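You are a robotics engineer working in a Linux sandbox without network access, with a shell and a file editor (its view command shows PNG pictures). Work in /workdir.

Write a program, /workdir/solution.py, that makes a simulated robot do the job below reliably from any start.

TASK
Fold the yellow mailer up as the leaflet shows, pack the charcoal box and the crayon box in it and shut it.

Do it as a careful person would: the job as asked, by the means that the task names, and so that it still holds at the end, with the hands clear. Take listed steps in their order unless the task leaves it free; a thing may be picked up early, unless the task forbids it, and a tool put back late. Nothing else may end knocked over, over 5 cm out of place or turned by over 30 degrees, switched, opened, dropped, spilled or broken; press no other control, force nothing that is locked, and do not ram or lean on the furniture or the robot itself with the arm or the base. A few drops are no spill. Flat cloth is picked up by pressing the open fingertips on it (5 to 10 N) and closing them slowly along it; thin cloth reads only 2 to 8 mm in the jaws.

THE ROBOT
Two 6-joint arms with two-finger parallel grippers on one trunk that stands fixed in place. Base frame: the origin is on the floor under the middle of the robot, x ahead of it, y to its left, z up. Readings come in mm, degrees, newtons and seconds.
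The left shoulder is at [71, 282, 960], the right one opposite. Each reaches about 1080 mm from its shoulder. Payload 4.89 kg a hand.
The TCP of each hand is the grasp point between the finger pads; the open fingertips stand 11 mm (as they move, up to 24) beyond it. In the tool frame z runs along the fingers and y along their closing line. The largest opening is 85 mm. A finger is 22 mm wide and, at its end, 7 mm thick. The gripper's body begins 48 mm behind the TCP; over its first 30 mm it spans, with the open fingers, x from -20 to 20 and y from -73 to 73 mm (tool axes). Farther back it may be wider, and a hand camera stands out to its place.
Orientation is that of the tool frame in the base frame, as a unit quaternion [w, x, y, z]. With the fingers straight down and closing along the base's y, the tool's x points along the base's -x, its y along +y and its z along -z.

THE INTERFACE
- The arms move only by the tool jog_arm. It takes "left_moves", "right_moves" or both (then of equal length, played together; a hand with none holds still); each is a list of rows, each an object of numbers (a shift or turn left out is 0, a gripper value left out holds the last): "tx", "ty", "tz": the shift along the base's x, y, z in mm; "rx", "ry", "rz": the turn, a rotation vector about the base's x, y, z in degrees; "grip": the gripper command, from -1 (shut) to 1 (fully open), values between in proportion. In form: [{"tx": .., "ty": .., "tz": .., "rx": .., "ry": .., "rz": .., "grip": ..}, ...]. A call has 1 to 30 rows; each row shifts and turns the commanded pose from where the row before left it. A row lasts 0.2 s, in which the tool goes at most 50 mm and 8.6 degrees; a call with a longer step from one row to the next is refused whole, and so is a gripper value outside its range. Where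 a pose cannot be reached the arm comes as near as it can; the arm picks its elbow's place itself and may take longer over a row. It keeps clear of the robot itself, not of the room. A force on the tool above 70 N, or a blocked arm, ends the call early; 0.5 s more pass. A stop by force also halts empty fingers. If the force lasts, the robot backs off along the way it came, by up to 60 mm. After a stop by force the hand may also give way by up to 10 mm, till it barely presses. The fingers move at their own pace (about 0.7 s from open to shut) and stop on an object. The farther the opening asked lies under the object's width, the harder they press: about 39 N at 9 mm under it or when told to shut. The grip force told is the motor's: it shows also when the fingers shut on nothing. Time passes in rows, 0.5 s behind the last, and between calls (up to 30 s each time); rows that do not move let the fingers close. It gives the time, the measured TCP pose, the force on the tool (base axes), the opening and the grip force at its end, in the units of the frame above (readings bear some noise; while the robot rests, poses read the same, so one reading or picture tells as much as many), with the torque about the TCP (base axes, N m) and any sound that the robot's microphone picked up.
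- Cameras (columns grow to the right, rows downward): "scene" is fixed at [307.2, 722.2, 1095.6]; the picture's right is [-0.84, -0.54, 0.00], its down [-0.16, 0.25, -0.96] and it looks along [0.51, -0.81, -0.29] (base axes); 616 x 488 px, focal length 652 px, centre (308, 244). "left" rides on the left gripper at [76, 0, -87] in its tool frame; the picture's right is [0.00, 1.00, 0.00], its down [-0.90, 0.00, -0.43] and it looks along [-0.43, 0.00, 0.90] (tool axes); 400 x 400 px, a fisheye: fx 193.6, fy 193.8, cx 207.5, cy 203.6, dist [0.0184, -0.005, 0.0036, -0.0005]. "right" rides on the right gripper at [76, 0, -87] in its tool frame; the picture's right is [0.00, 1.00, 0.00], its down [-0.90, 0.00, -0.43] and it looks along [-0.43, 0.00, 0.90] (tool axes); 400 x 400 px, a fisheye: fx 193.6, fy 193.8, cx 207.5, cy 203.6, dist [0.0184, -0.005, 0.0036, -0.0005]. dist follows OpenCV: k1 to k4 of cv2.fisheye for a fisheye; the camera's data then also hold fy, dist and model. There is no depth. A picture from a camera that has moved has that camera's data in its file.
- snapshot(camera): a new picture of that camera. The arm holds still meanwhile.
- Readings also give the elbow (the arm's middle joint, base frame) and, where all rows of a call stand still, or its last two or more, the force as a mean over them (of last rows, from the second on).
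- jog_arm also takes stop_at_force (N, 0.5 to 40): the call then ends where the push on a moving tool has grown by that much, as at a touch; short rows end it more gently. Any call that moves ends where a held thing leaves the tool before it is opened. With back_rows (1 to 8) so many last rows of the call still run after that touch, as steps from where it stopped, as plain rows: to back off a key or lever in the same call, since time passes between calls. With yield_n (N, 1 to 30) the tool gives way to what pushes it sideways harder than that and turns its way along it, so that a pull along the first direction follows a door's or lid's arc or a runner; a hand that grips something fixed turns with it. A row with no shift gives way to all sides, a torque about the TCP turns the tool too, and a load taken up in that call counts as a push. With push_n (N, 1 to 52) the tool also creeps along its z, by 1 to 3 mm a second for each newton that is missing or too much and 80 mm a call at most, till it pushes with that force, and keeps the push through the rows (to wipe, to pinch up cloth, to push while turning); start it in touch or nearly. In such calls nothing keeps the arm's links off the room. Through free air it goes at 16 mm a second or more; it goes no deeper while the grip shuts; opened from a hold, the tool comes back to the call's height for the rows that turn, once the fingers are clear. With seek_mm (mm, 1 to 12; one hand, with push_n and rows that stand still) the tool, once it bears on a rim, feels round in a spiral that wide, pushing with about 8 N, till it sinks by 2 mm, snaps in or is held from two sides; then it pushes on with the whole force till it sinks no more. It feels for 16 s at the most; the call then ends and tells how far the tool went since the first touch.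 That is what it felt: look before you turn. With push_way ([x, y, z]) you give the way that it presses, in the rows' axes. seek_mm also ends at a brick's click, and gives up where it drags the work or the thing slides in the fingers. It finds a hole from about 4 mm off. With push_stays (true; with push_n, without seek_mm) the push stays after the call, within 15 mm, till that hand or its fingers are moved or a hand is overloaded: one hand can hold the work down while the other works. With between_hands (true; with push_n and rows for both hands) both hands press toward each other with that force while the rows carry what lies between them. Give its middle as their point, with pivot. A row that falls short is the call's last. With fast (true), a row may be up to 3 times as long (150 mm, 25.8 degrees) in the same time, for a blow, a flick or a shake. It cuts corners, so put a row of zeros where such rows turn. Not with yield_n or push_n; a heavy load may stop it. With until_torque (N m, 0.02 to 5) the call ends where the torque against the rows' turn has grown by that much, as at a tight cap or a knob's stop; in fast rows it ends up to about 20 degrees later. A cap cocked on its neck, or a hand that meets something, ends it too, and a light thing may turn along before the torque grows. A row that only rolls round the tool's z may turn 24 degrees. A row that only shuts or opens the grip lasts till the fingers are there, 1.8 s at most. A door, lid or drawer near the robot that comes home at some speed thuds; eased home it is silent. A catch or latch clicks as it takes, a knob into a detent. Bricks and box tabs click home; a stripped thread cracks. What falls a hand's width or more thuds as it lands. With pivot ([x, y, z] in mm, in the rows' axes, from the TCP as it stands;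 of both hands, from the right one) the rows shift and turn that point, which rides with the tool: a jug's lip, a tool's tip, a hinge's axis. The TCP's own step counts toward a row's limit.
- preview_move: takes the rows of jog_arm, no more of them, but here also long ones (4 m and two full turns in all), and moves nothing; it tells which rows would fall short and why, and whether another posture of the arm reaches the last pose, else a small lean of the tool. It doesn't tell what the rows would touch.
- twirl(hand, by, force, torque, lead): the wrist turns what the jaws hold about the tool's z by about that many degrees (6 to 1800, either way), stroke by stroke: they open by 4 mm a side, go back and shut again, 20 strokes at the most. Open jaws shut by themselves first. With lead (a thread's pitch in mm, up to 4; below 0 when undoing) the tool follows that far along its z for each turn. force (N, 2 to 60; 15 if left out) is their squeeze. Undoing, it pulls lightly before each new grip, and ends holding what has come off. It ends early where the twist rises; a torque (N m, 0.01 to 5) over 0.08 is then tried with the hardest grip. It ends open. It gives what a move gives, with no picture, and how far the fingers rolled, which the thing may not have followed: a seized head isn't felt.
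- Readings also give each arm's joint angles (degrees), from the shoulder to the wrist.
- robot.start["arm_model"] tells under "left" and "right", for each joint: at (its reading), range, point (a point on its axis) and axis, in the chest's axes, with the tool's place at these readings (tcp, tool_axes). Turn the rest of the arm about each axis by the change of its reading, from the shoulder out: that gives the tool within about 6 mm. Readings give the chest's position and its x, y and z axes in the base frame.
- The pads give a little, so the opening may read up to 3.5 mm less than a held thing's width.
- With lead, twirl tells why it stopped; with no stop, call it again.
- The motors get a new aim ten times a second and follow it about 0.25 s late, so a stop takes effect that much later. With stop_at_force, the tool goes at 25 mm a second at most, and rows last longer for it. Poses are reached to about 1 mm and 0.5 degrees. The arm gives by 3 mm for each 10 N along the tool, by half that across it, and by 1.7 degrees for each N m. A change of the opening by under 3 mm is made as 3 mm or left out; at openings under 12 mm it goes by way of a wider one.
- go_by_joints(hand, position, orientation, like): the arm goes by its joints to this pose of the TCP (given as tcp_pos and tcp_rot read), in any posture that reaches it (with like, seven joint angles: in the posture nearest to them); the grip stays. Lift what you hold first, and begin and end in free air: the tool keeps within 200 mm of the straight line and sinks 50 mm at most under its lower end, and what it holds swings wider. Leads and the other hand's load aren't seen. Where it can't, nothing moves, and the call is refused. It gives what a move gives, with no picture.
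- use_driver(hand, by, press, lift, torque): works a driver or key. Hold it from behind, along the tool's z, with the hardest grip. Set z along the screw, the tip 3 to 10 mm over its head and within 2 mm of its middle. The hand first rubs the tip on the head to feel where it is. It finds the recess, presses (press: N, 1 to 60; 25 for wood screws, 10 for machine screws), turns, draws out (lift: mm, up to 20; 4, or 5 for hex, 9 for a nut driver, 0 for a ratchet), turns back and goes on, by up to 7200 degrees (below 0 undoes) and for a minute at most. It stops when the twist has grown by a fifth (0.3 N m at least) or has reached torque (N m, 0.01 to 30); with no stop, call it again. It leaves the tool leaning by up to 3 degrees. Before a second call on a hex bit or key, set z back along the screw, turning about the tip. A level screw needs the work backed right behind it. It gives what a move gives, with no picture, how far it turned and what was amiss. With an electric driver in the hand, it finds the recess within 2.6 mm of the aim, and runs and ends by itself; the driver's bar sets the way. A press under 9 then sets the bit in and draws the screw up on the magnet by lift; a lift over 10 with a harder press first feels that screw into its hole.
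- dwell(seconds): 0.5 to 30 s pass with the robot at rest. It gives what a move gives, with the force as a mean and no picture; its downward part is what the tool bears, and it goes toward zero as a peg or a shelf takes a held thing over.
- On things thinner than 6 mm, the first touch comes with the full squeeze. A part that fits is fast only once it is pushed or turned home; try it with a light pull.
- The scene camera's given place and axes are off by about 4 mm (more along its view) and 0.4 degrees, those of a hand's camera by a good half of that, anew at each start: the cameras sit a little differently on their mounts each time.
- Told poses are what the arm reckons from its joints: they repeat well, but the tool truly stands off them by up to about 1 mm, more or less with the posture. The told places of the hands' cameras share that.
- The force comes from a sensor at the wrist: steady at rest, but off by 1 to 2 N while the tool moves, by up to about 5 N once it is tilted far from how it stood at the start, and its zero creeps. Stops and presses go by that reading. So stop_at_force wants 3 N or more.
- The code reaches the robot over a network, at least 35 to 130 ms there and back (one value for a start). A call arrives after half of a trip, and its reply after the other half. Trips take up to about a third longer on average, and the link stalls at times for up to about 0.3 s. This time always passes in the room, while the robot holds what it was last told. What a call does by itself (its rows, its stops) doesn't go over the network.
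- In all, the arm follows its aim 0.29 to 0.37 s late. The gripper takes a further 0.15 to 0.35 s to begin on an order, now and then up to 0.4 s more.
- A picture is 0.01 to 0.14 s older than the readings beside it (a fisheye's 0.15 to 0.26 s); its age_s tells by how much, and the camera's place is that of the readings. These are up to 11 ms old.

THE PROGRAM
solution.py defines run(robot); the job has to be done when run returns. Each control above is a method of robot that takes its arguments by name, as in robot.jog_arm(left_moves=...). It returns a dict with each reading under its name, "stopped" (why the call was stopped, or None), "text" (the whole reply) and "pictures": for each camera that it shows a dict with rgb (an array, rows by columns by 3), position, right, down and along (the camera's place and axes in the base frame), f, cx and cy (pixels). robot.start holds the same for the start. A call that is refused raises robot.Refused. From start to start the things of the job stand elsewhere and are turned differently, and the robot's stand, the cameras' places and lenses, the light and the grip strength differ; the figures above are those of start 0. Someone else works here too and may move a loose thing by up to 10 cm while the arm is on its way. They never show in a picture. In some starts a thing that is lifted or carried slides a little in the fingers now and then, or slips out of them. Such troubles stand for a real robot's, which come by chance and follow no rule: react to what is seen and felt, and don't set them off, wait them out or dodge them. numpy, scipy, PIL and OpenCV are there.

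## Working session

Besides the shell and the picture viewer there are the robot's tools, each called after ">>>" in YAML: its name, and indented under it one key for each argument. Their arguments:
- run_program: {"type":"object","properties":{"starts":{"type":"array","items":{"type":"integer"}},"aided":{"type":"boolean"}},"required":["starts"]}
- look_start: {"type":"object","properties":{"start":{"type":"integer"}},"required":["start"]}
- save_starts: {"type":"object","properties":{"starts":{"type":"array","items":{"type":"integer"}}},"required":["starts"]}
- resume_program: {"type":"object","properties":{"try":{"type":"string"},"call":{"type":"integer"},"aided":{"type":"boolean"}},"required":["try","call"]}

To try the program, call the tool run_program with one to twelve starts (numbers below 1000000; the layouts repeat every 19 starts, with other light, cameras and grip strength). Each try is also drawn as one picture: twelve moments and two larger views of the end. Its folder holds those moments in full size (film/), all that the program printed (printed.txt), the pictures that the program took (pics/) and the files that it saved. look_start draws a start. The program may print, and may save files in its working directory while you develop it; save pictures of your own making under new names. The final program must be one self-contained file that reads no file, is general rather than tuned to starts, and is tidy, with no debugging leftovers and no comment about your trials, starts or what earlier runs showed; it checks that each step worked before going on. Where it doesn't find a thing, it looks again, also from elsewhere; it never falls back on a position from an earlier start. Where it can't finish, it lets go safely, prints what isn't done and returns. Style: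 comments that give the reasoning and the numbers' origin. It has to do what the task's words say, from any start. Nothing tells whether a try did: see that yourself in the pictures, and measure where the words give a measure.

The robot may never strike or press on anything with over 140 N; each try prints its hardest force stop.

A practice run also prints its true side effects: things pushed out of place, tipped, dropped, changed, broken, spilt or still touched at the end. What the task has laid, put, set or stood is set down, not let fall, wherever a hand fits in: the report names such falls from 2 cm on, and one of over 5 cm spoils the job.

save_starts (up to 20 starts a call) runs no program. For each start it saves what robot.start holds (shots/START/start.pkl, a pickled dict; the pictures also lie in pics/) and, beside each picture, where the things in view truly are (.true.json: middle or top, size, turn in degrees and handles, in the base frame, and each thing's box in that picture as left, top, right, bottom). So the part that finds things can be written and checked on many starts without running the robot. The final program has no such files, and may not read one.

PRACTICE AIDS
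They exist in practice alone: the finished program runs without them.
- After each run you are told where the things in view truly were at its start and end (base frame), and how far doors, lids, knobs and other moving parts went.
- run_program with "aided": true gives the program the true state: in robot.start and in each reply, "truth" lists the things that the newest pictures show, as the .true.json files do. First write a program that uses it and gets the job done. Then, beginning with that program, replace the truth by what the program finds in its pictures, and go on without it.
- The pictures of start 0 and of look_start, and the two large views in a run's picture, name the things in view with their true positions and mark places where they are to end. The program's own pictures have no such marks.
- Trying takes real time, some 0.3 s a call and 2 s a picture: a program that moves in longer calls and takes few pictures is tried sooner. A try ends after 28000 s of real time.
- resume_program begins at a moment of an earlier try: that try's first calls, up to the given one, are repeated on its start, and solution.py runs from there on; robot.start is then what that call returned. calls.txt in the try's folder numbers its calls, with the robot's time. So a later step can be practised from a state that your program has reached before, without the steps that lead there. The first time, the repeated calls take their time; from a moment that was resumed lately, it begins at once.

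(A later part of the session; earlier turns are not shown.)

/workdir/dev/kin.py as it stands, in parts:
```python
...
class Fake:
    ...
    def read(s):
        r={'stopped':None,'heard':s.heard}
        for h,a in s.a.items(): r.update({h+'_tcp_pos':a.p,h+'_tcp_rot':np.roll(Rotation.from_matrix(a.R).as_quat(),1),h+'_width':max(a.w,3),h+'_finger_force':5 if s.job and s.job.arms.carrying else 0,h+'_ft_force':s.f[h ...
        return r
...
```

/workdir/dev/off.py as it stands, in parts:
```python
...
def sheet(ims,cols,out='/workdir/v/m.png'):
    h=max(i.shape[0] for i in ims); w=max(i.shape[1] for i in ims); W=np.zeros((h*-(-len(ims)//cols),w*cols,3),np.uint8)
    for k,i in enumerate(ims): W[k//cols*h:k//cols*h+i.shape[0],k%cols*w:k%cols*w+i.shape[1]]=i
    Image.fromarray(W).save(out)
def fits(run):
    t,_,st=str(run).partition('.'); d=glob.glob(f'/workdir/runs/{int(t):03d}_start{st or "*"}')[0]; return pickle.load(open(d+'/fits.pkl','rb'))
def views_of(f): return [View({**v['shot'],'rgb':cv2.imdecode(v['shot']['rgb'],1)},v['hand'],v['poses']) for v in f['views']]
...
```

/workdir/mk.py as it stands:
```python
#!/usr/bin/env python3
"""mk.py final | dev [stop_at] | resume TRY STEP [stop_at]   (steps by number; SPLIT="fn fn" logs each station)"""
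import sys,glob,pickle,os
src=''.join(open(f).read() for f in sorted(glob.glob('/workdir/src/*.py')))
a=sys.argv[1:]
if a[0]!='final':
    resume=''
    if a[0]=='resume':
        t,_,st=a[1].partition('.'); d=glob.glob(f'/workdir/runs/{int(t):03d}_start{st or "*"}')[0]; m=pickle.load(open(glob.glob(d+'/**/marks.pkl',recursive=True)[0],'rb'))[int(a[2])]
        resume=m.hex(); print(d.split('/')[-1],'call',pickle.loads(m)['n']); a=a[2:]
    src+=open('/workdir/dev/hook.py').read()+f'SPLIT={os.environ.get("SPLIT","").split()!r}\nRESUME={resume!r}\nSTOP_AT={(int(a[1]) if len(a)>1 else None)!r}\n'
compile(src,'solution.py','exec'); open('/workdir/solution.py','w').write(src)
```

```bash
cd /workdir && sed -n 400,800p src/d_job.py
```

```text
        pinch = self.pinch_wing() if self.angle('back wall') < 25 else None
        R = M.tool((0, sin(48), -cos(48)), (0, -1, 0))             # leaning so far that the lid swings past upright
        self.hold(LEFT, M.at(0, -40, CARD), R, 85, (10, 0, 0), 32, place(M.at(0, -40, 100), R, 85))
        if pinch:
            self.raise_lid(pinch)
        R = M.tool((-.78, -.45, -.43), (0, -.8, .6))

        def behind(a, u=55):
            return place(M.at(u, *(54, 1.5) + 50 * ray(a) + 12 * ray(a - 90)), R, 0)
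        arms.travel(RIGHT, *(place(M.at(u, 130, h), R, 0) for u, h in ((200, 90), (170, 19), (55, 19))))
        # The wall's ears meet the side flaps at 140 degrees. Held there, it comes to rest at about 82.
        arms.move(RIGHT, *map(behind, (35, 45, 60, 75, 90, 100, 110, 120, 130, 138, 146, 153)), speed=9)
        arms.wait(7)
        arms.move(RIGHT, *map(behind, (140, 120, 100, 80, 60)), behind(50, 170), speed=15)
        arms.shift(RIGHT, M.way(60, 0, 100))
        arms.let_up(LEFT)
        arms.move(LEFT, backed(arms.aim[LEFT], 40, 60))
        arms.travel(LEFT, self.perch(LEFT))

    def back_wall_stands(self):
        guesses = (82, 0, 3), (40, 0, 3), (0, 0, 17)
        return self.look([RIGHT], ('back wall', 'lid', 'right lid wing'), guesses)[0] > 68

    def front_wall(self):
        arms, M = self.arms, self.M
        if LEFT not in arms.pressing:      # well back on the base, where the wall doesn't reach at 140 degrees
            R = M.tool((sin(30) * cos(14), sin(14), -cos(30) * cos(14)), (0, -1, 0))
            self.hold(LEFT, M.at(-25, 25, CARD), R, 0, (0, -6 * np.sign(R[2, 1]), 0), 30,
                      place(M.at(-40, -10, 110), R, 0), place(M.at(-25, 20, 40), R, 0))
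        crease = M.at(40, -54, 0)

        def under(a, r=47):        # the jaws narrow as they come over the base, to stay off the back wall
            return scoop_pose(crease, -M.V, M.U, r, a, np.interp(a, (90, 120), (85, 40)))
        # This long crease takes 3.5 N at the edge, and the pads' friction is 0.5: 14 N is twice the need.
        self.get_under(RIGHT, crease, -M.V, 60.6, M.U, 14, 60.6 * sin(self.angle('front wall')))
        arms.move(RIGHT, under(7, 52), *map(under, range(20, 151, 10)), speed=8)
        arms.wait(7)
        arms.move(RIGHT, *map(under, range(140, 39, -20)), speed=12)
        arms.move(RIGHT, backed(arms.aim[RIGHT], 40, 80))

    def front_wall_stands(self):
        return self.look([RIGHT], ['front wall'], ([82], [15]))[0] > 68

    # -------- the ears

    def sweeper(self, s, a, twist):
        """Axes for sweep: the hand leans outward by 45 degrees and swings a little with the flap."""
        psi = np.interp(a, (0, 90, 150), twist)
        return self.M.tool((-s * cos(psi), sin(psi), -1), (0, -1, 0))

    def sweep(self, s, finger, top, back):
        """Push a flap round its upright crease to top degrees with the shut fingertips, and let it spring back."""
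        arms = self.arms
        start = finger(-10, 40, 6)
        arms.travel(s, backed(start, back), backed(start, 40), start)
        arms.move(s, *map(finger, (*range(0, top - 5, 15), top)), speed=9)
        arms.wait(4)
        arms.move(s, *map(finger, (top - 15, 120, 100, 80, 65)), backed(finger(65), back), speed=20)

    def ear(self, s, e):
        """Pushed low down, the ear bends its wall outward least. From 153 degrees it comes back to 88."""
        M, wall = self.M, self.angle(f'{END[e]} wall')
        up, inward = M.way(0, e * cos(wall), sin(wall)), M.way(0, -e * sin(wall), cos(wall))

        def finger(a, r=34, gap=0):
            point = M.at(s * 87.5, e * 54, 1.5) + up * 11 + (s * M.U * cos(a) + inward * sin(a)) * r
            R = self.sweeper(s, a, (-5, 0, 18) if e == BACK else (5, 0, -5))
            p = against(point, s * M.U * sin(a) - inward * cos(a), R, gap)[0]
            return np.append(p[:2], TABLE + 13 - R[2, 2] * tip_reach(0)), R, 0
        self.sweep(s, finger, 153, 130)

    def ears(self, s):
        self.work_with(s)
        for e, end in END.items():
            if self.angle(f'{HAND[s]} {end} ear') < 50:
                self.ear(s, e)

    def ears_are_in(self, s):
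        creases = [f'{HAND[s]} {end} ear' for end in END.values()]
        return min(self.look([s], creases, ((88, 88), (88, 5), (5, 88), (5, 5)))) >= 50

    # -------- the side walls

    def nudge(self, s, e):
        """Push the front or back wall upright again. Leaning out, it tips its ears up into the side wall's fold."""
        M = self.M
        R = M.tool((-s * .78, -.45, -.43), (0, -.8, .6)) if e == BACK else M.tool((-s * .5, .45, -.74), (0, -1, 0))

        def finger(a):
            return against(M.at(s * 62, e * (54 + 48 * cos(a)), 1.5 + 48 * sin(a)), M.way(0, e * sin(a), -cos(a)), R)
        way_in = [(finger(55)[0] + M.way(s * u, 0, h), R, 0) for u, h in ((130, 90), (70, 15), (0, 0))]
        self.arms.travel(s, *way_in)
        # The back wall stops short, or the lid's wing would come into the side flap's way.
        self.arms.move(s, finger(75), finger(91 if e == FRONT else 89), speed=6, rest=10)
        self.arms.move(s, finger(75), *way_in[::-1], speed=25)
        self.state[f'{END[e]} wall'] = 82

    def flap_height(self, s):
        """How high a side flap's free edge stands over the table."""
        return side_point(*map(self.angle, side_creases(s)), 60)[1]

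    def raise_side(self, s):
        """Lift a side flap, till it stays high enough for the shut fingers to get under it."""
        self.work_with(s)
        arms, M = self.arms, self.M
        for e, end in END.items():
            if self.angle(f'{end} wall') < 85:
                self.nudge(s, e)

        def under(u, h):
            return pad_pose(M.at(s * u, 0, h), s * M.U, -M.V, 45)
        self.get_under(s, M.at(s * 151.8, 0, 0), s * M.U, 66.7, -M.V, 10, self.flap_height(s))
        curl = [under(*side_point(outer, 18, 5, 36)) for outer in (10, 25, 40, 52, 64)]
        arms.move(s, under(205, 5), *curl, speed=8, rest=3)
        arms.move(s, *curl[3:0:-1], under(235, 25), under(245, 70), speed=15)

    def side_is_raised(self, s):
        self.look([s], side_creases(s), ((28, 1, 16), (0, 0, 10)))
        return self.flap_height(s) > 35

    def curl_in(self, s):
        """Stand the outer wall up and swing the inner wall down over the ears. The jaws end astride both."""
        arms, M = self.arms, self.M
        outer, top, inner = map(self.angle, side_creases(s))

        def inner_pad(point, lean=45, width=0):
            R = M.tool((-s * sin(lean), sin(5), -cos(lean)), (0, -1, 0))
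            return place(M.at(s * point[0], 0, point[1]), R, width, (0, -np.sign(R[:, 1] @ M.U) * s * width / 2, 0))

        def astride(top, inner, r, lean=45):           # the other pad's tip lies on the outer wall
            point = side_point(89.5, top, inner, r)
            return inner_pad(point, lean, (92.8 - point[0]) / cos(lean))
        if top + inner < 65:
            arms.travel(s, inner_pad((245, 90)), inner_pad((235, 14)))
            arms.move(s, inner_pad((200, 15)), *(inner_pad(side_point(a, 12, 4, r, 7))
                                                 for a, r in ((30, 28), (52, 22), (74, 16))), speed=9)
            # Of the two creases at the wall's top, the one that gives first grows softer and takes the whole
            # bend. That should be the outer one, so the pad pushes close to them.
            for station in ((22, 10, 13), (45, 12, 10), (70, 14, 9), (95, 18, 9, 43)):
                arms.move(s, astride(*station), speed=5, turn=4)
            arms.move(s, astride(120, 22, 9, 38), speed=5, turn=4, rest=8)
        else:                      # once curled, the flap fits between the open jaws
            behind = partial(scoop_pose, M.at(s * 90.8, 0, 0), s * M.U, -M.V, 44)
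            arms.travel(s, backed(behind(outer - 15), 60, 60), backed(behind(outer - 15), 30))
            arms.move(s, *map(behind, np.linspace(outer - 15, 89, 6)), speed=8)
            arms.move(s, astride(60, 60, 22, 35), speed=6, turn=4, rest=4)
        arms.move(s, astride(100, 46, 22, 25), astride(97, 54, 38, 12), astride(92, 62, 52, 0), speed=6, turn=4, rest=2)

    def roll_side(self, s):
        """Roll a side wall in, squeeze its three layers (9.6 mm) together and drive its two tabs home."""
        self.work_with(s)
        arms, M = self.arms, self.M

        def clamp(width, h, v=22):     # tilted along the wall, so that at h = 23 the palm meets the wall's top
            return place(M.at(s * (92.3 - max(width, 9.6) / 2), v, h), M.tool((0, 1, -1), (0, -1, 0)), width)

        def press():                   # in steps of 10 N, short of the robot's stop; a light grip lets the layers slide
            for h in range(26, -15, -5):
                if arms.clicks < 2 and arms.force(s)[2] < 48:
                    arms.move(s, clamp(7, h), rest=3)
            arms.move(s, (*arms.pose(s)[:2], 7), speed=8, rest=2)
            return arms.clicks >= 2
        if self.angle(side_creases(s)[0]) > 80:        # it stands already, on its tabs
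            arms.travel(s, clamp(27, 130, 0), clamp(27, 85, 0))
        else:
            arms.clicks = 0
            self.curl_in(s)
        arms.move(s, clamp(27, 24), speed=6, turn=4, rest=1)
        # The tabs drag on the base, so the hand eases up while the jaws close.
        for width, h in (23, 25), (19, 27), (15, 29), (10, 31), (5, 33), (0, 35), (0, 37):
            arms.move(s, clamp(width, h), rest=3)
            if arms.width(s) < 10:
                break
        # With the jaws any wider, the inner wall has caught on something and is not to be forced.
        if arms.width(s) < 14 and not press():
            # Ears that are tipped up jam under the wall's top. Once the other hand has pushed their
            # walls upright, the clamp keeps them down.
            self.leave(-s)
            for e in END:
                self.nudge(-s, e)
            arms.travel(-s, self.perch(-s))
            press()
        arms.grip(s, 30, rest=4)
        p, R, _ = clamp(30, 85, 0)
        arms.move(s, (p, R, 30), (p + M.way(s * 45, -10, 30), R, 30))

    def side_is_rolled(self, s):
        """Each tab clicks as it locks. A wall whose tabs have missed their slots may stand on them for
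        a while, or springs out to about 50 degrees."""
        locked, home = self.arms.clicks >= 2, (89.6, 82, 97)
        if locked:                 # the wall's top has pressed the ears down, and with them these walls upright
            self.state.update({f'{end} wall': 88 for end in END.values()})
        stands = self.look([s], side_creases(s), (home, (50, 40, 72), (45, 5, 25)))[0] > 80
        if stands:
            self.state.update(zip(side_creases(s), home))
        return stands and locked

    # -------- packing

    def berth(self, name):
        """The crayon box goes crosswise on the base, the charcoal box lengthwise on top of it. So the
        hand (146 mm wide when open) fits in, and the boxes leave room for the wings and the tuck flap."""
        v, turn, floor = (4, 90, CARD) if name == 'crayon box' else (-13, 0, CARD + 17)
        x, y, _ = self.M.at(0, v, 0)
        return {'x': x, 'y': y, 'yaw': self.M.yaw + turn, 'h': floor}

    def pack(self, name):
        arms, s, width = self.arms, self.hand_for[name], BOXES[name][1]
        for hand in list(arms.pressing):
            self.leave(hand)
            self.look(HAND)
        M, berth = self.M, self.berth(name)
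        # The crayon box is held off its middle, which keeps the hand away from the upright lid.
        R, along = (M.tool(-Z, (0, -1, 0)), 10) if name == 'crayon box' else (M.tool(-Z, (s, 0, 0)), 0)
        v = M.local(frame_of(berth).origin)[1] - along

        def hand(u, v, h, opening=width - 4):
            return place(M.at(s * u, v, h), R, opening)
        self.pick(name, along)
        lane = v - 11              # the hand passes the lid's wings, and the box is within the front wall
        arms.travel(s, hand(230, lane, 22), hand(185, lane, 84), hand(0, lane, 84), hand(0, v, 84), speed=25)
        if arms.move(s, hand(0, v, berth['h'] + 14), speed=5, rest=1, touch=8):
            raise Blocked(f'the {name} does not go in')
        self.set_down(s, 11)
        self.boxes[name] = berth
        arms.move(s, hand(0, v, 70, width + 7), hand(0, -35, 95, width + 7), hand(180, -35, 130, width + 7), speed=15)

    def packed(self, name):
        """From above, a box's print fills a seventh of the opening or more, though all light is yellowish
        there. One that was not set down in its berth may also lie across the walls' tops."""
        self.look(HAND)
        M, s = self.M, self.hand_for[name]
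        view = self.view_from(s, place(M.at(s * 20, -25, 150), M.tool((0, .1, -1), (0, -1, 0)), 85))
        self.arms.travel(s, self.perch(s))
        rim = view.project(M.at(0, 0, 64) + ring(mirrored([(85, -60), (85, 54)], 0)) @ M.R.T, self.state)
        alike = (view.looks[name] > .25) & view.free
        within, across = alike[view.covered({'opening': rim}) > 0].mean(), sample(alike, rim[None]).mean()
        if within > .07 and (self.boxes[name]['h'] > 0 or across < .04):
            return True
        self.boxes[name] = self.find(name, {'h': 0})
        return False

    # -------- the lid

    def pinch_lid(self, s):
        """Hold the upright lid from above, across the tuck flap's crease (167 mm up). The palm
        stays just clear of the flap's edge (222 mm)."""
        if self.pinching == s:
            return

        def hand(u, v, h, width):
            return place(self.M.at(s * u, v, h), self.M.tool(-Z, (s, 0, 0)), width)
        self.arms.travel(s, hand(190, -15, 245, 70), hand(20, 55, 245, 70), hand(20, 55, 168, 70))
        self.pinching = s
        self.arms.move(s, hand(20, 55, 162, 35), hand(20, 55, 154, 15), hand(20, 55, 154, 0), speed=5, rest=4)
        if self.arms.width(s) < 1.5:
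            raise Slipped('the lid is not between the pads')

    def wing(self, s):
        """The wings must stand a little inward, or they would land on the side walls."""
        M = self.M

        def finger(a, r=35, gap=0):
            return against(M.at(s * (79.8 + r * cos(a)), 55 - r * sin(a), 117), M.way(s * sin(a), cos(a), 0),
                           self.sweeper(s, a, (-5, 0, 18)), gap)
        if self.pinching == s:
            self.leave(s)
        self.pinch_lid(-s)
        self.arms.move(s, place(M.at(s * 230, 20, 190), self.perch(s)[1], 0))
        self.sweep(s, finger, 170, 110)

    def wing_is_in(self, s):
        return self.look([s], [f'{HAND[s]} lid wing'], ([95], [5]))[0] > 80

    def hold_rim(self):
        """Press the right wall's top with both fingertips, leaning outward so that the lid passes by."""
        M = self.M
        R = M.tool((-sin(23), 0, -cos(23)), (1, 0, 0))
        self.hold(RIGHT, M.at(84.5, -4, 66), R, 64, (-11, 0, 0), 22,
                  place(M.at(170, -4, 150), R, 64), place(M.at(110, -4, 90), R, 64))

    def at_lid(self, point, pitch, width, spot=(0, 0, 0)):
        """The left hand at a point (v, h), its fingers pitched from straight down toward the back."""
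        return place(self.M.at(-12, *point), rot(self.M.U, pitch) @ self.M.tool(-Z, (LEFT, 0, 0)), width, spot)

    def bend_flap(self):
        """Fold the tuck flap to 104 degrees only: its spring against the front wall is what keeps the lid shut.
        The lid is leaned back meanwhile, since a hand pitched beyond 80 degrees brings its wrist onto the table."""
        arms, lid, flap = self.arms, 0, 0

        def on_flap(lid, flap, r=18, width=0):
            return self.at_lid(lid_point(lid, 104.7, flap, r), lid + flap, width)
        if not self.pinching:      # after a miss the lid hangs half open; the lower pad lifts it by the flap's edge
            flap = self.angle('tuck flap')
            lid = min(self.angle('lid'), 60 - flap)
            lift = [self.at_lid(lid_point(a, 104.7, flap, 55.3), lid + flap, 60, (0, -off, -22))
                    for a, off in zip(np.linspace(self.angle('lid'), lid, 6), (10, 26, 28, 28, 28, 28))]
            arms.travel(LEFT, backed(lift[0], 80, 70), backed(lift[0], 60))
            self.pinching = LEFT
            arms.move(LEFT, *lift, on_flap(lid, flap, 25, 16), speed=8, rest=2)
        arms.grip(LEFT, 16, rest=2)
        arms.move(LEFT, on_flap(lid, flap, width=16), on_flap(lid, flap), speed=12, rest=4)
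        if arms.width(LEFT) < 1.5:
            raise Slipped('the tuck flap is not between the pads')
        arms.move(LEFT, *(on_flap(*angles) for angles in np.linspace((lid, flap), (-30, 104), 20)), speed=10, turn=5, rest=5)
        arms.move(LEFT, *(on_flap(*angles) for angles in np.linspace((-30, 104), (8, 57), 8)), speed=10, turn=5, rest=1)
        arms.grip(LEFT, 24)
        arms.move(LEFT, on_flap(3, 57, 80, 24), speed=15)
        self.pinching = None

    def shut_lid(self):
        """One pad pushes the lid over. The other bends the tuck flap to 118 degrees, so that its edge
        passes inside the front wall; then the lid is pressed home."""
        arms = self.arms

        def on_lid(lid, r, pitch, width, off=1.5):
            return self.at_lid(lid_point(lid, r, off=off), pitch, width, (0, width / 2, 0))

        def astride(lid, flap, r):
            span = lid_point(lid, 74.7, off=1.5) - lid_point(lid, 104.7, flap, r, 1.5)
            return on_lid(lid, 74.7, np.degrees(np.arctan2(span[1], span[0])), np.hypot(*span))
        self.hold_rim()
        if self.angle('lid') < 70:                     # beyond that, the flap is in the box already
            self.bend_flap()
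            arms.move(LEFT, on_lid(0, 190, 0, 85, 10), on_lid(-18, 150, -22, 85), on_lid(-18, 92, -22, 85), speed=25)
            arms.move(LEFT, *(on_lid(lid, r, -22, 85) for lid, r in ((0, 90), (20, 85), (30, 82), (40, 80), (48, 77))), speed=8)
            for flap, r in ((50, 44), (65, 40), (80, 36), (95, 32), (105, 30), (118, 29)):
                arms.move(LEFT, astride(48, flap, r), speed=6, turn=4, rest=2)
                if arms.width(LEFT) > arms.aim[LEFT][2] + 8:
                    raise Blocked("the tuck flap's edge is caught on the pad")
            arms.move(LEFT, *(astride(lid, 118, 29) for lid in (54, 60, 66)), speed=5, rest=2)
            width = arms.aim[LEFT][2]
            arms.move(LEFT, on_lid(66, 74.7, 15, width), on_lid(67, 74.7, 0, width), speed=6, turn=4)
        else:
            arms.travel(LEFT, backed(on_lid(60, 80, -8, 30), 60), on_lid(60, 80, -8, 30))
        arms.move(LEFT, *(on_lid(lid, 80, -8, 30) for lid in (75, 83, 88, 92, 95)), speed=5, rest=5)
        arms.move(LEFT, on_lid(80, 80, -8, 30), speed=5)
        arms.shift(LEFT, self.M.way(-60, 0, 80))
        self.leave(RIGHT)

    def lid_is_shut(self):
        """A lid whose flap has missed the box springs half open. One that is just ajar shows only
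        from low down, as a wedge over the far wall."""
        if self.look(HAND, ('lid', 'tuck flap'), ((91, 88), (50, 60), (55, 0), (0, 52), (0, 0)))[0] < 70:
            return False
        view = self.view_from(LEFT, place(self.M.at(-150, -15, 30), self.M.tool((.7, .1, -.7), (0, -1, 0)), 0))
        self.arms.travel(LEFT, self.perch(LEFT))
        shut, ajar = (view.overlap('mailer', {**self.state, 'lid': lid}) for lid in (90, 82))
        return shut > ajar

    # -------- the whole

    def steps(self):
        """In the leaflet's order: what is to be done, the way to do it, and the check that it is."""
        def step(words, act, check, *which):
            return words, partial(act, *which), partial(check, *which)
        steps = [step(f'put the {name} aside', self.park, self.parked, name) for name in BOXES]
        steps += [step('lay the blank square', self.square_up, self.squared),
                  step('fold up the back wall', self.back_wall, self.back_wall_stands),
                  step('fold up the front wall', self.front_wall, self.front_wall_stands)]
        steps += [step(f'fold in the {HAND[s]} ears', self.ears, self.ears_are_in, s) for s in (RIGHT, LEFT)]
        for s in (LEFT, RIGHT):
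            steps += [step(f'raise the {HAND[s]} side', self.raise_side, self.side_is_raised, s),
                      step(f'roll in the {HAND[s]} wall', self.roll_side, self.side_is_rolled, s)]
        steps += [step(f'pack the {name}', self.pack, self.packed, name) for name in BOXES]
        steps += [step(f'fold in the {HAND[s]} wing', self.wing, self.wing_is_in, s) for s in (LEFT, RIGHT)]
        return steps + [step('shut the lid', self.shut_lid, self.lid_is_shut)]

    def insist(self, words, act, check):
        """Do a step till its check passes, four times at most."""
        for _ in range(4):
            try:
                act()
            except Setback as setback:
                print(f'While trying to {words}: {setback}')
                self.let_go()
            try:
                if check():
                    return
            except Setback:
                self.let_go()
        raise Failed(f'could not {words}')


def run(robot):
    job = Job(robot)
    todo = job.steps()
    try:
        job.find_all()
        while todo:
            job.insist(*todo[0])
            del todo[0]
        print('The mailer is folded, packed and shut.')
    except Failed as failure:
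        job.let_go()
        print(f'Stopped, as {failure}. Not done:', ', '.join(words for words, _, _ in todo))
```

```bash
cd /workdir && cat dev/off.py dev/evals.py; cat /tmp/b.py; cat dev/hook.py; ls runs | tail -30
```

```text
"""offline helpers: exec the source parts, load saved views"""
import sys,json,glob,pickle,time
from PIL import Image
for f in ('a_base','b_see'): exec(open(f'/workdir/src/{f}.py').read())
np.set_printoptions(precision=1,suppress=True,linewidth=200)
def poses_of(rep):
    return {h:(np.array(rep[h+'_tcp_pos'],float),Rotation.from_quat(np.roll(rep[h+'_tcp_rot'],-1)).as_matrix(),rep[h+'_width']) for h in('left','right')}
def draw(view,thing,state,scale=2,reach=3):
    im=view.shot['rgb'].copy(); im[~view.free]//=2
    im=cv2.resize(im,None,fx=scale,fy=scale,interpolation=cv2.INTER_CUBIC)
    o=view.outlines(thing,state); pts=np.concatenate(list(o.values())); seen,n,gap=view.edges(thing,state,reach)
    for i,g in zip(seen,gap):
        cv2.circle(im,tuple(np.round((pts[i]+.5)*scale-.5).astype(int).tolist()),1,(0,255,0) if abs(g)<.7 else (0,120,255) if abs(g)<1.5 else (255,0,0),-1)
    return im
def sheet(ims,cols,out='/workdir/v/m.png'):
    h=max(i.shape[0] for i in ims); w=max(i.shape[1] for i in ims); W=np.zeros((h*-(-len(ims)//cols),w*cols,3),np.uint8)
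    for k,i in enumerate(ims): W[k//cols*h:k//cols*h+i.shape[0],k%cols*w:k%cols*w+i.shape[1]]=i
    Image.fromarray(W).save(out)
def fits(run):
    t,_,st=str(run).partition('.'); d=glob.glob(f'/workdir/runs/{int(t):03d}_start{st or "*"}')[0]; return pickle.load(open(d+'/fits.pkl','rb'))
def views_of(f): return [View({**v['shot'],'rgb':cv2.imdecode(v['shot']['rgb'],1)},v['hand'],v['poses']) for v in f['views']]
def evidence(v): return (np.stack([v.looks['crayon box'],v.wood,v.looks['mailer']],-1)*255).astype(np.uint8)
"""evals.py [SRC]: replay all saved box searches; prints margin of the true place over the best false one"""
import os; os.environ['OMP_NUM_THREADS']=os.environ['OPENBLAS_NUM_THREADS']='1'
exec(open('/workdir/dev/off.py').read()); cv2.setNumThreads(1)
SRC=sys.argv[1] if len(sys.argv)>1 else 'src'
code=open(f'/workdir/{SRC}/b_see.py').read()
code=code.replace("        row, column = np.unravel_index(score.argmax()","        KEEP.append((xs,ys,score))\n        row, column = np.unravel_index(score.argmax()")
code=code.replace('return state if score > 1.7 and share > .4 else None','return state, share')
KEEP=[]; exec(code)
from multiprocessing import Pool
def one(run):
    out=[]
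    for f in fits(run):
        if f['thing']=='mailer' and (f['spread']['yaw']!=6 or not os.environ.get('MAILER')): continue
        T=f['truth'].get(f['thing'].replace('mailer','yellow mailer')); a=f['after']
        if T and (T['tilt'] or T['centre'][2]>753 or T['centre'][2]<740): continue
        ref=(*T['centre'][:2],T['yaw']) if T else (a['x'],a['y'],a['yaw'])
        KEEP.clear(); V=views_of(f); st,share=locate(V,f['thing'],f['before'])
        xs,ys,_=KEEP[0]; S=np.max([k[2] for k in KEEP],0); near=np.hypot(*np.meshgrid(xs-ref[0],ys-ref[1]))
        false=np.where(near>90,S,-9); r,c=np.unravel_index(false.argmax(),S.shape)
        out.append(dict(run=run,n=f['n'],step=f['step'],thing=f['thing'][:6],nv=len(V),eye=V[0].eye[2]-TABLE,true=bool(T),share=share,old=f['share'],err=np.hypot(st['x']-ref[0],st['y']-ref[1]),yaw=wrap(st['yaw']-ref[2],180),
            good=S[near<16].max() if (near<16).any() else -9,bad=false.max(),at=(int(xs[c]),int(ys[r])),ref=ref))
    return out
if __name__=='__main__':
    runs=[d.split('/')[-2].replace('_start','.') for d in sorted(glob.glob('/workdir/runs/0[3-9]*/fits.pkl')) if int(d.split('/')[-2][:3])>=39]
    with Pool() as p: R=[x for o in p.map(one,runs,1) for x in o]
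    pickle.dump(R,open(f'/tmp/evals_{SRC}.pkl','wb'))
    for th in('crayon','charco'):
        r=[x for x in R if x['thing']==th]; m=np.array([x['good']-x['bad'] for x in r]); t=[x for x in r if x['true'] and x['err']<20 and x['eye']<220]
        print(th,len(r),'margin pct',np.percentile(m,(1,5,25,50)).round(2).tolist(),'share p5 %.2f'%np.percentile([x['share'] for x in r],5),'close err mean %.2f max %.1f yaw %.1f'%(np.mean([x['err'] for x in t]),max(x['err'] for x in t),max(abs(x['yaw']) for x in t)))
    for x in sorted(R,key=lambda x:x['good']-x['bad']):
        if x['good']-x['bad']<float(os.environ.get('M',.35)) or x['err']>8 or x['share']<.6:
            print(x['run'],x['n'],x['step'],x['thing'],x['nv'],'eye %d'%x['eye'],'T' if x['true'] else '-','share %.2f(%.2f) err %.1f good %.2f bad %.2f'%(x['share'],x['old'],x['err'],x['good'],x['bad']),x['at'],'ref %d,%d'%x['ref'][:2])
import pickle,numpy as np
R=pickle.load(open('/tmp/evals_src.pkl','rb'))
for th in('crayon','charco','mailer'):
  for nm,c in(('far',lambda x:x['eye']>300),('mid',lambda x:200<x['eye']<300),('close',lambda x:x['eye']<200)):
    r=[x for x in R if x['thing']==th and c(x) and x['err']<20]
    print(th,nm,len(r),'good',np.sort([x['good'] for x in r])[:6].astype(float).round(2),'bad',np.sort([x['bad'] for x in r])[::-1][:6].astype(float).round(2),'share',np.sort([x['share'] for x in r])[:8].round(2))


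# ======== development hook (not part of the final program) ========
import pickle, sys, time, traceback
np.set_printoptions(precision=1, suppress=True, linewidth=200)
SHORT={'front wall':'F','back wall':'B','lid':'lid','tuck flap':'tuck'}
for sd,k in(('left','L'),('right','R')):
    for n,a in(('front ear','fe'),('back ear','be'),('outer wall','o'),('wall top','t'),('inner wall','i'),('lid wing','w')): SHORT[sd+' '+n]=k+a
class Spy:
    def __init__(s,robot,n):
        s.r=robot; s.start=robot.start; s.Refused=robot.Refused; s.n=n; s.T={}; s.said={}; s.out=open('log.txt','w'); s.job=None; s.views=[]; s.see(robot.start)
    def see(s,rep):
        for t in rep.get('truth') or []: s.T[t['name'].replace('yellow mailer ','')]=dict(t,n=s.n)
    def where(s):
        f=sys._getframe(3); o=[]
        while f:
            if isinstance(f.f_locals.get('self'),Job) and f.f_code.co_name[0] not in'<_': o.append(f.f_code.co_name)
            f=f.f_back
        return o[0] if o else ''
    def call(s,name,kw):
        rep=getattr(s.r,name)(**kw); s.n+=1; s.see(rep)
        now={SHORT[k]:str(round(t['now'])) for k,t in s.T.items() if k in SHORT}
        m=s.T.get('yellow mailer')
        if m: now['@']="%d,%d,%d"%(*m['centre'][:2],m['yaw'])+(f",t{m['tilt']}" if m['tilt'] else '')
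        for b in BOXES:
            if b in s.T: now[b[:2]]="%d,%d,%d,%d"%(*s.T[b]['centre'],s.T[b]['yaw'])+(f",t{s.T[b]['tilt']}" if s.T[b]['tilt'] else '')
        for sd,k in(('left','L'),('right','R')):
            a=[s.T.get(sd+' '+n,{}).get('now') for n in('outer wall','wall top','inner wall')]
            if None not in a and sum(a)>235:
                q=(90.8,1.5)+61*ray(a[0])+6.7*ray(a[0]+a[1])+62.5*ray(sum(a)); now[k+'tab']='%.0f,%.1f'%tuple(q)
        new=' '.join(f'{k}={v}' for k,v in sorted(now.items()) if s.said.get(k)!=v); s.said=now
        o=[str(s.n),s.where()]
        if name=='jog_arm':
            hs=[h for h in('left','right') if h+'_moves' in kw]; o.append(''.join(h[0].upper() for h in hs))
            for h in hs:
                if rep[h+'_finger_force']>1.5: o.append('w%.1f/%.0fN'%(rep[h+'_width'],rep[h+'_finger_force']))
        else: o.append(name[:4])
        if name!='snapshot':
            R=rot(Z,-90)
            for h in('left','right'):
                f=R.T@np.array(rep[h+'_ft_force'])
                if abs(f).max()>2.5: o.append(h[0]+','.join(str(int(round(x))) for x in f))
        o.append(new)
        if rep.get('heard'): o.append('HEARD '+str(rep['heard']))
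        if rep.get('stopped'): o.append('STOP '+rep['stopped'][:90])
        if name=='jog_arm':
            o+=['TEXT '+l[:110] for l in rep['text'].split('\n')[1:] if any(k in l for k in('short','reach','limit'))]
        s.say(*o); return rep
    def say(s,*o): s.out.write(' '.join(map(str,o))+'\n'); s.out.flush()
    def jog_arm(s,**kw): return s.call('jog_arm',kw)
    def snapshot(s,**kw): return s.call('snapshot',kw)
    def dwell(s,**kw): return s.call('dwell',kw)
SPY=None
_fit=fit
def fit(views,thing,state,spread):
    if sys._getframe(1).f_code.co_name=='<listcomp>' or (sys._getframe(1).f_code.co_name=='measure' and len(spread)==3): return _fit(views,thing,state,spread)
    out=_fit(views,thing,state,spread); x,share=out; T=SPY.T; t=T.get('yellow mailer' if thing=='mailer' else thing)
    o=['   FIT',thing[:6],'%.2f'%share,'%.1f,%.1f,%.1f'%(x['x'],x['y'],x['yaw'])]
    if t: o.append('err %.1f,%.1f,%.1f'%(x['x']-t['centre'][0],x['y']-t['centre'][1],wrap(x['yaw']-t['yaw'],360 if thing=='mailer' else 180)))
    for k in spread:
        if k in SHORT and (spread[k]>5 or (k in T and abs(x[k]-T[k]['now'])>5)): o.append('%s=%.0f'%(SHORT[k],x[k])+('(%+.0f)'%(x[k]-T[k]['now']) if k in T else ''))
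    if (LEFT,0) in spread: o.append(np.array([x[s,i] for s in HAND for i in range(6)]).round(2).tolist())
    SPY.say(*o)
    for v in views:
        if not hasattr(v,'png'): v.png=cv2.imencode('.png',v.shot['rgb'])[1]
    SPY.views.append(dict(n=SPY.n,thing=thing,before=dict(state),after=dict(x),spread=spread,share=share,truth=dict(T),step=SPY.step,
        views=[dict(shot={**v.shot,'rgb':v.png},hand=v.hand,poses=v.poses) for v in views]))
    return out
_init=View.__init__
def _keep(self,shot,hand,poses): _init(self,shot,hand,poses); self.poses=poses
View.__init__=_keep
_view=Arms.view
def _viewkeep(self,s):
    v=_view(self,s); f=sys._getframe(2)
    if f.f_code.co_name in('packed','lid_is_shut'):
        job=f.f_locals['self']; EXTRA.append(dict(n=SPY.n,what=f.f_code.co_name,thing=f.f_locals.get('name'),after=dict(job.state),truth=dict(SPY.T),step=SPY.step,views=[dict(shot={**v.shot,'rgb':cv2.imencode('.png',v.shot['rgb'])[1]},hand=v.hand,poses=v.poses)]))
        if f.f_code.co_name=='lid_is_shut': SPY.say('   LID',[int(v.overlap('mailer',{**job.state,'lid':a})-v.overlap('mailer',{**job.state,'lid':90})) for a in range(74,95,4)])
    return v
Arms.view=_viewkeep; EXTRA=[]
_search=search
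def search(views,thing,state):
    out=_search(views,thing,state); SPY.say('   SEARCH',thing[:6],'%.2f'%out[0],out[1]['x'],out[1]['y']); return out
_go=Arms.go
def _split(self,paths,speed=40,turn=8,rest=0,**how):
    how.update(speed=speed,turn=turn)
    f=sys._getframe(1); names=[]
    while f: names.append(f.f_code.co_name); f=f.f_back
    n=len(next(iter(paths.values())))
    if not(set(SPLIT)&set(names[:3])) or n>9 or 'travel' in names[:3] or names[0]=='go': return _go(self,paths,rest=rest,**how)
    for i in range(n): r=_go(self,{s:p[i:i+1] for s,p in paths.items()},rest=rest if i==n-1 else 0,**how)
    return r
Arms.go=_split
class Halt(BaseException): pass
_run=run
def run(robot):
    global SPY
    saved=pickle.loads(bytes.fromhex(RESUME)) if RESUME else None
    SPY=Spy(robot,saved['n'] if saved else 0); SPY.step=-1; marks={}; t0=time.time(); tries={}
    insist,find_all=Job.insist,Job.find_all
    def _find_all(job):
        if saved: job.__dict__.update(saved['job']); job.arms.__dict__.update(saved['arms'])
        else: find_all(job)
    def _insist(job,words,act,check):
        SPY.step+=1; k=SPY.step
        if saved and k<saved['step']: return
        marks[k]=pickle.dumps(dict(n=SPY.n,step=k,job={k:v for k,v in job.__dict__.items() if k!='arms'},arms={k:v for k,v in job.arms.__dict__.items() if k not in('robot','reading')}))
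        SPY.say('=====',k,words,SPY.n)
        if k==STOP_AT: raise Halt
        def _act():
            tries[k]=tries.get(k,0)+1
            if tries[k]>1: SPY.say('--- AGAIN',words)
            try: act()
            except Setback as e: SPY.say('--- SETBACK',e); raise
        insist(job,words,_act,check)
    Job.insist,Job.find_all=_insist,_find_all
    try: _run(SPY)
    except Halt: pass
    except Exception: SPY.say(traceback.format_exc()); print(traceback.format_exc()[-600:])
    finally:
        Job.insist,Job.find_all=insist,find_all; pickle.dump(marks,open('marks.pkl','wb')); pickle.dump(SPY.views,open('fits.pkl','wb')); pickle.dump(EXTRA,open('extra.pkl','wb'))
        print('calls',SPY.n,'real %.0fs'%(time.time()-t0),'step',SPY.step,'again',{k:n for k,n in tries.items() if n>1})
048_start2
048_start3
048_start4
048_start5
048_start6
048_start7
048_start8
048_start9
049_start0
049_start1
049_start10
049_start11
049_start2
049_start3
049_start4
049_start5
049_start6
049_start7
049_start8
049_start9
050_start0
050_start1
050_start10
050_start2
050_start3
050_start4
050_start5
050_start6
050_start7
050_start9
```

```bash
cd /workdir && for r in 1 9; do echo == $r; sed -n '/===== 11/,$p' runs/050_start$r/log.txt | cut -c1-200 | tail -40; done
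cat > /tmp/q.py <<'E'
exec(open('/workdir/dev/off.py').read())
ims=[]
for r in ('50.1','50.9'):
    fs=[f for f in fits(r) if f['step']==11 and f['thing']=='crayon box']
    for f in fs[-3:]:
        for v in views_of(f): ims.append(v.shot['rgb'])
sheet(ims,6)
E
python3 /tmp/q.py
```

```text
== 1
250 pick R w48.0/21N cr=688,-380,751,1
251 pick R w48.0/21N cr=688,-380,768,1
252 pack R w48.0/21N cr=644,-117,830,1
253 pack R cr=644,-117,748,1 HEARD thud
254 pack R 
--- SETBACK staged
255 withdraw L 
256 withdraw L 
257 withdraw R 
258 withdraw R 
259 view_from L 
260 view_from snap 
261 view_from L 
262 view_from snap 
263 view_from R 
264 view_from snap 
265 view_from R 
266 view_from snap 
   FIT mailer 0.76 650.3,6.1,271.2 err 1.3,2.1,-0.8 Lfe=84(-6) Lbe=83(-6)
267 view_from R 
268 view_from snap 
269 packed R 
270 survey L 
271 survey R 
272 survey snap 
273 survey snap 
   SEARCH crayon 1.49 644 -112
   FIT crayon 0.48 644.6,-115.9,181.1 err 0.6,1.1,0.1
274 survey L 
275 survey R 
276 survey snap 
277 survey snap 
   SEARCH crayon 1.27 644 -112
   FIT crayon 0.44 644.0,-113.8,181.9 err -0.0,3.2,0.9
278 survey L 
279 survey R 
280 survey snap 
281 survey snap 
   SEARCH crayon 1.31 644 -116
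   FIT crayon 0.52 647.0,-116.7,180.7 err 3.0,0.3,-0.3
== 9
259 pick R w48.0/19N cr=691,-381,749,-180
260 pick R w48.0/19N cr=691,-381,766,-180
261 pack R w48.0/19N cr=644,-98,828,-180
262 pack R @=652,5,-90 cr=634,-143,748,177,t180
263 pack R 
--- SETBACK staged
264 withdraw L 
265 withdraw L 
266 withdraw R 
267 withdraw R 
268 view_from L 
269 view_from snap 
270 view_from L 
271 view_from snap 
272 view_from R 
273 view_from snap 
274 view_from R 
275 view_from snap 
   FIT mailer 0.79 652.9,6.5,269.4 err 0.9,1.5,-0.6 Lfe=84(-5)
276 view_from R 
277 view_from snap 
278 packed R 
279 survey L 
280 survey R 
281 survey snap 
282 survey snap 
   SEARCH crayon 0.99 632 -228
   FIT crayon 0.00 630.0,-262.0,-2.0 err -4.0,-119.0,1.0
283 survey L 
284 survey R 
285 survey snap 
286 survey snap 
   SEARCH crayon 0.99 560 -380
   FIT crayon 0.00 564.0,-380.0,266.0 err -70.0,-237.0,89.0
287 survey L 
288 survey R 
289 survey snap 
290 survey snap 
   SEARCH crayon 1.00 788 28
   FIT crayon 0.00 788.0,34.0,90.0 err 154.0,177.0,-87.0
```

View /workdir/v/m.png

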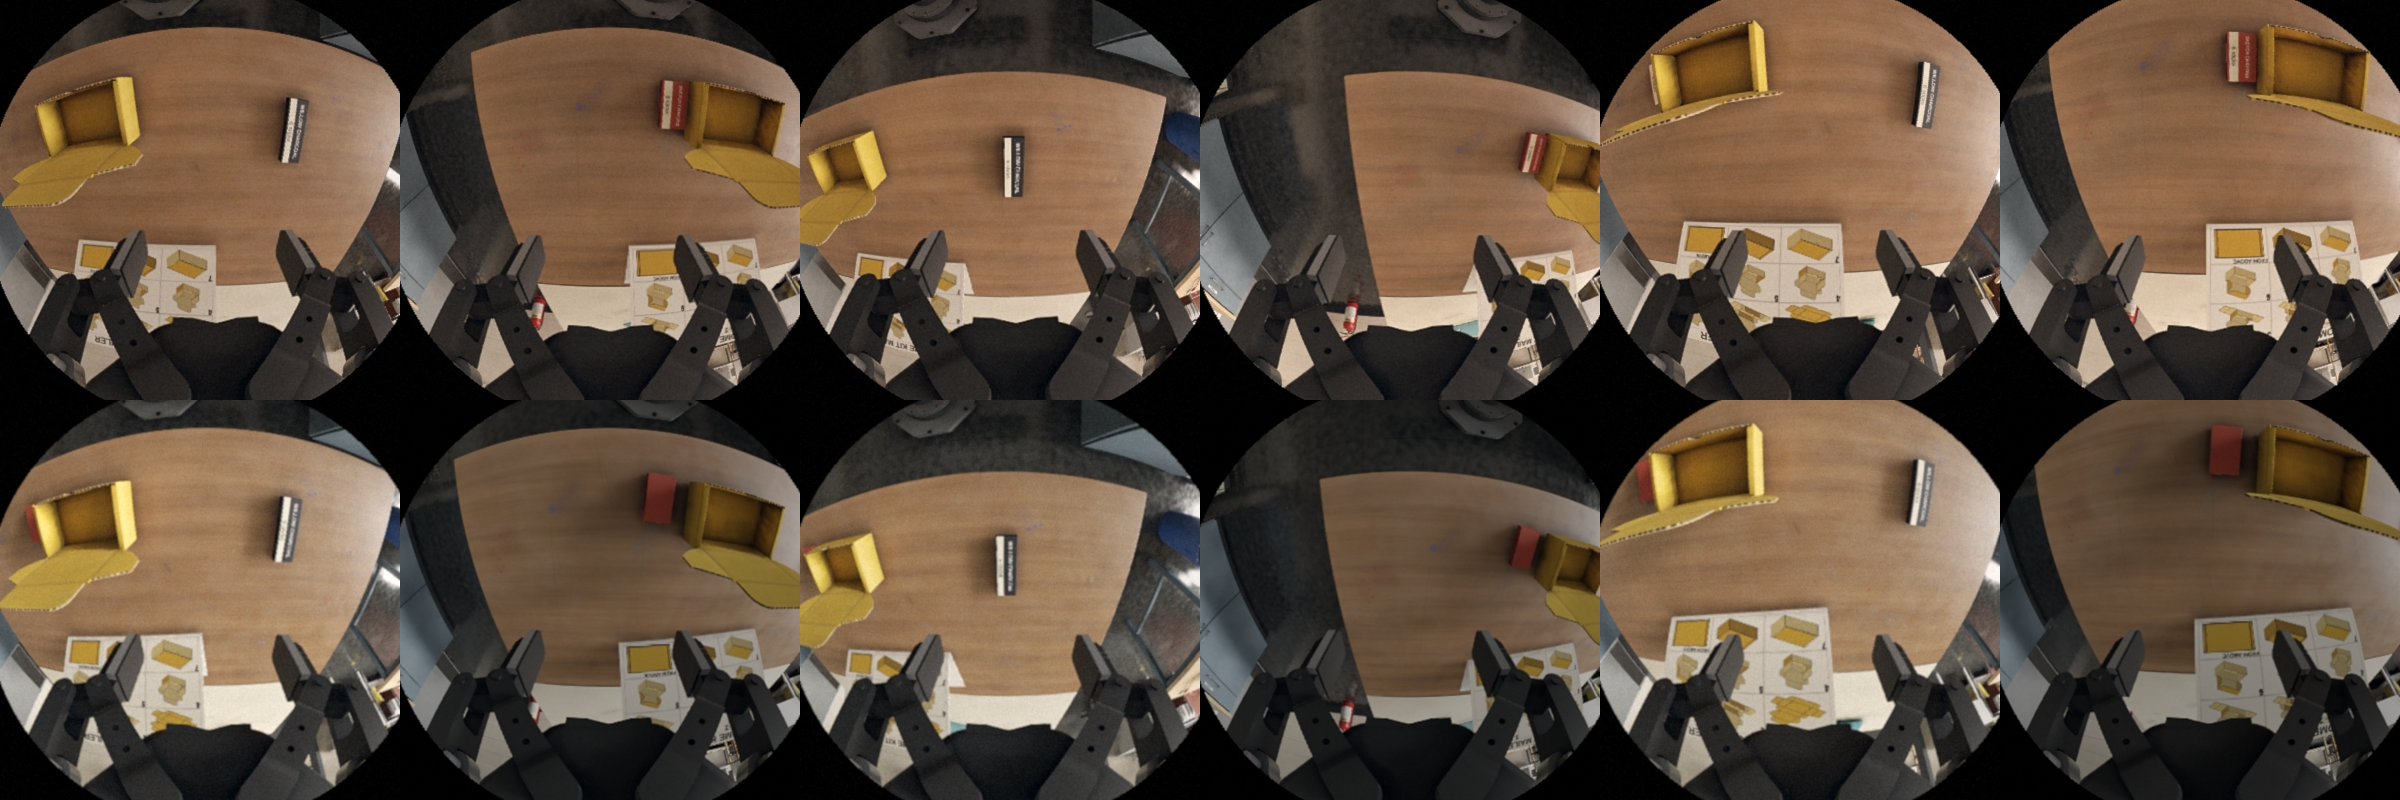

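```bash
cd /workdir && ./mk.py final && python3 -m pyflakes solution.py 2>&1 | head; grep -n "environ\|open(\|pickle\|truth\|SPY" solution.py; wc solution.py; awk 'length>130' solution.py | wc -l
python3 - <<'E'
import ast,re
src=open('/workdir/solution.py').read(); t=ast.parse(src)
for n in ast.walk(t):
    if isinstance(n,(ast.FunctionDef,ast.ClassDef)) and len(re.findall(r'\b'+n.name+r'\b',src))<2: print('unused',n.name)
E
head -30 solution.py; ls src
```

```text
python3.13: No module named pyflakes
 1384  9243 69661 solution.py
0
unused run
from contextlib import suppress
from functools import partial

import cv2
import numpy as np
from scipy.spatial.transform import Rotation

TABLE = 740.0                      # height of the table top in the base frame
X, Y, Z = np.eye(3)
LEFT, RIGHT = -1, 1                # a side of the mailer, and the hand that works on it
FRONT, BACK = -1, 1
HAND = {LEFT: 'left', RIGHT: 'right'}
END = {FRONT: 'front', BACK: 'back'}


class Failed(Exception):
    """The job can't go on."""


class Setback(Failed):
    """Something went wrong that another try may mend."""


class Slipped(Setback):
    """What the fingers were to hold has left them."""


class Blocked(Setback):
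    """A hand ran into something, or could not get where it was sent."""

a_base.py
b_see.py
c_arms.py
d_job.py
```

```bash
cd /workdir && python3 - <<'E'
p='src/a_base.py'; s=open(p).read()
doc='''"""Fold up the yellow mailer, pack the crayon box and the charcoal box in it, and shut it.

The boxes are put aside and the flat blank is slid square before the robot. Then, as the leaflet shows:
back and front walls up, ears in, side walls rolled over them till their tabs lock, boxes in, the lid's
wings in, and the lid down with its flap tucked behind the front wall. After each step a model of the
card is fitted to the hand cameras' pictures, which tells whether the step worked and where the card lies.
Lengths are in mm, angles in degrees and forces in N.
"""
'''
if not s.startswith('"""'): open(p,'w').write(doc+s)
E
./mk.py final && python3 -c "import solution" && head -12 solution.py && md5sum solution.py && python3 -c "print([(s,s%19) for s in range(2000,2012)])"
```

```text
"""Fold up the yellow mailer, pack the crayon box and the charcoal box in it, and shut it.

The boxes are put aside and the flat blank is slid square before the robot. Then, as the leaflet shows:
back and front walls up, ears in, side walls rolled over them till their tabs lock, boxes in, the lid's
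wings in, and the lid down with its flap tucked behind the front wall. After each step a model of the
card is fitted to the hand cameras' pictures, which tells whether the step worked and where the card lies.
Lengths are in mm, angles in degrees and forces in N.
"""
from contextlib import suppress
from functools import partial

import cv2
ef5890ee8367b57598dbaf929b87dc80  solution.py
[(2000, 5), (2001, 6), (2002, 7), (2003, 8), (2004, 9), (2005, 10), (2006, 11), (2007, 12), (2008, 13), (2009, 14), (2010, 15), (2011, 16)]
```

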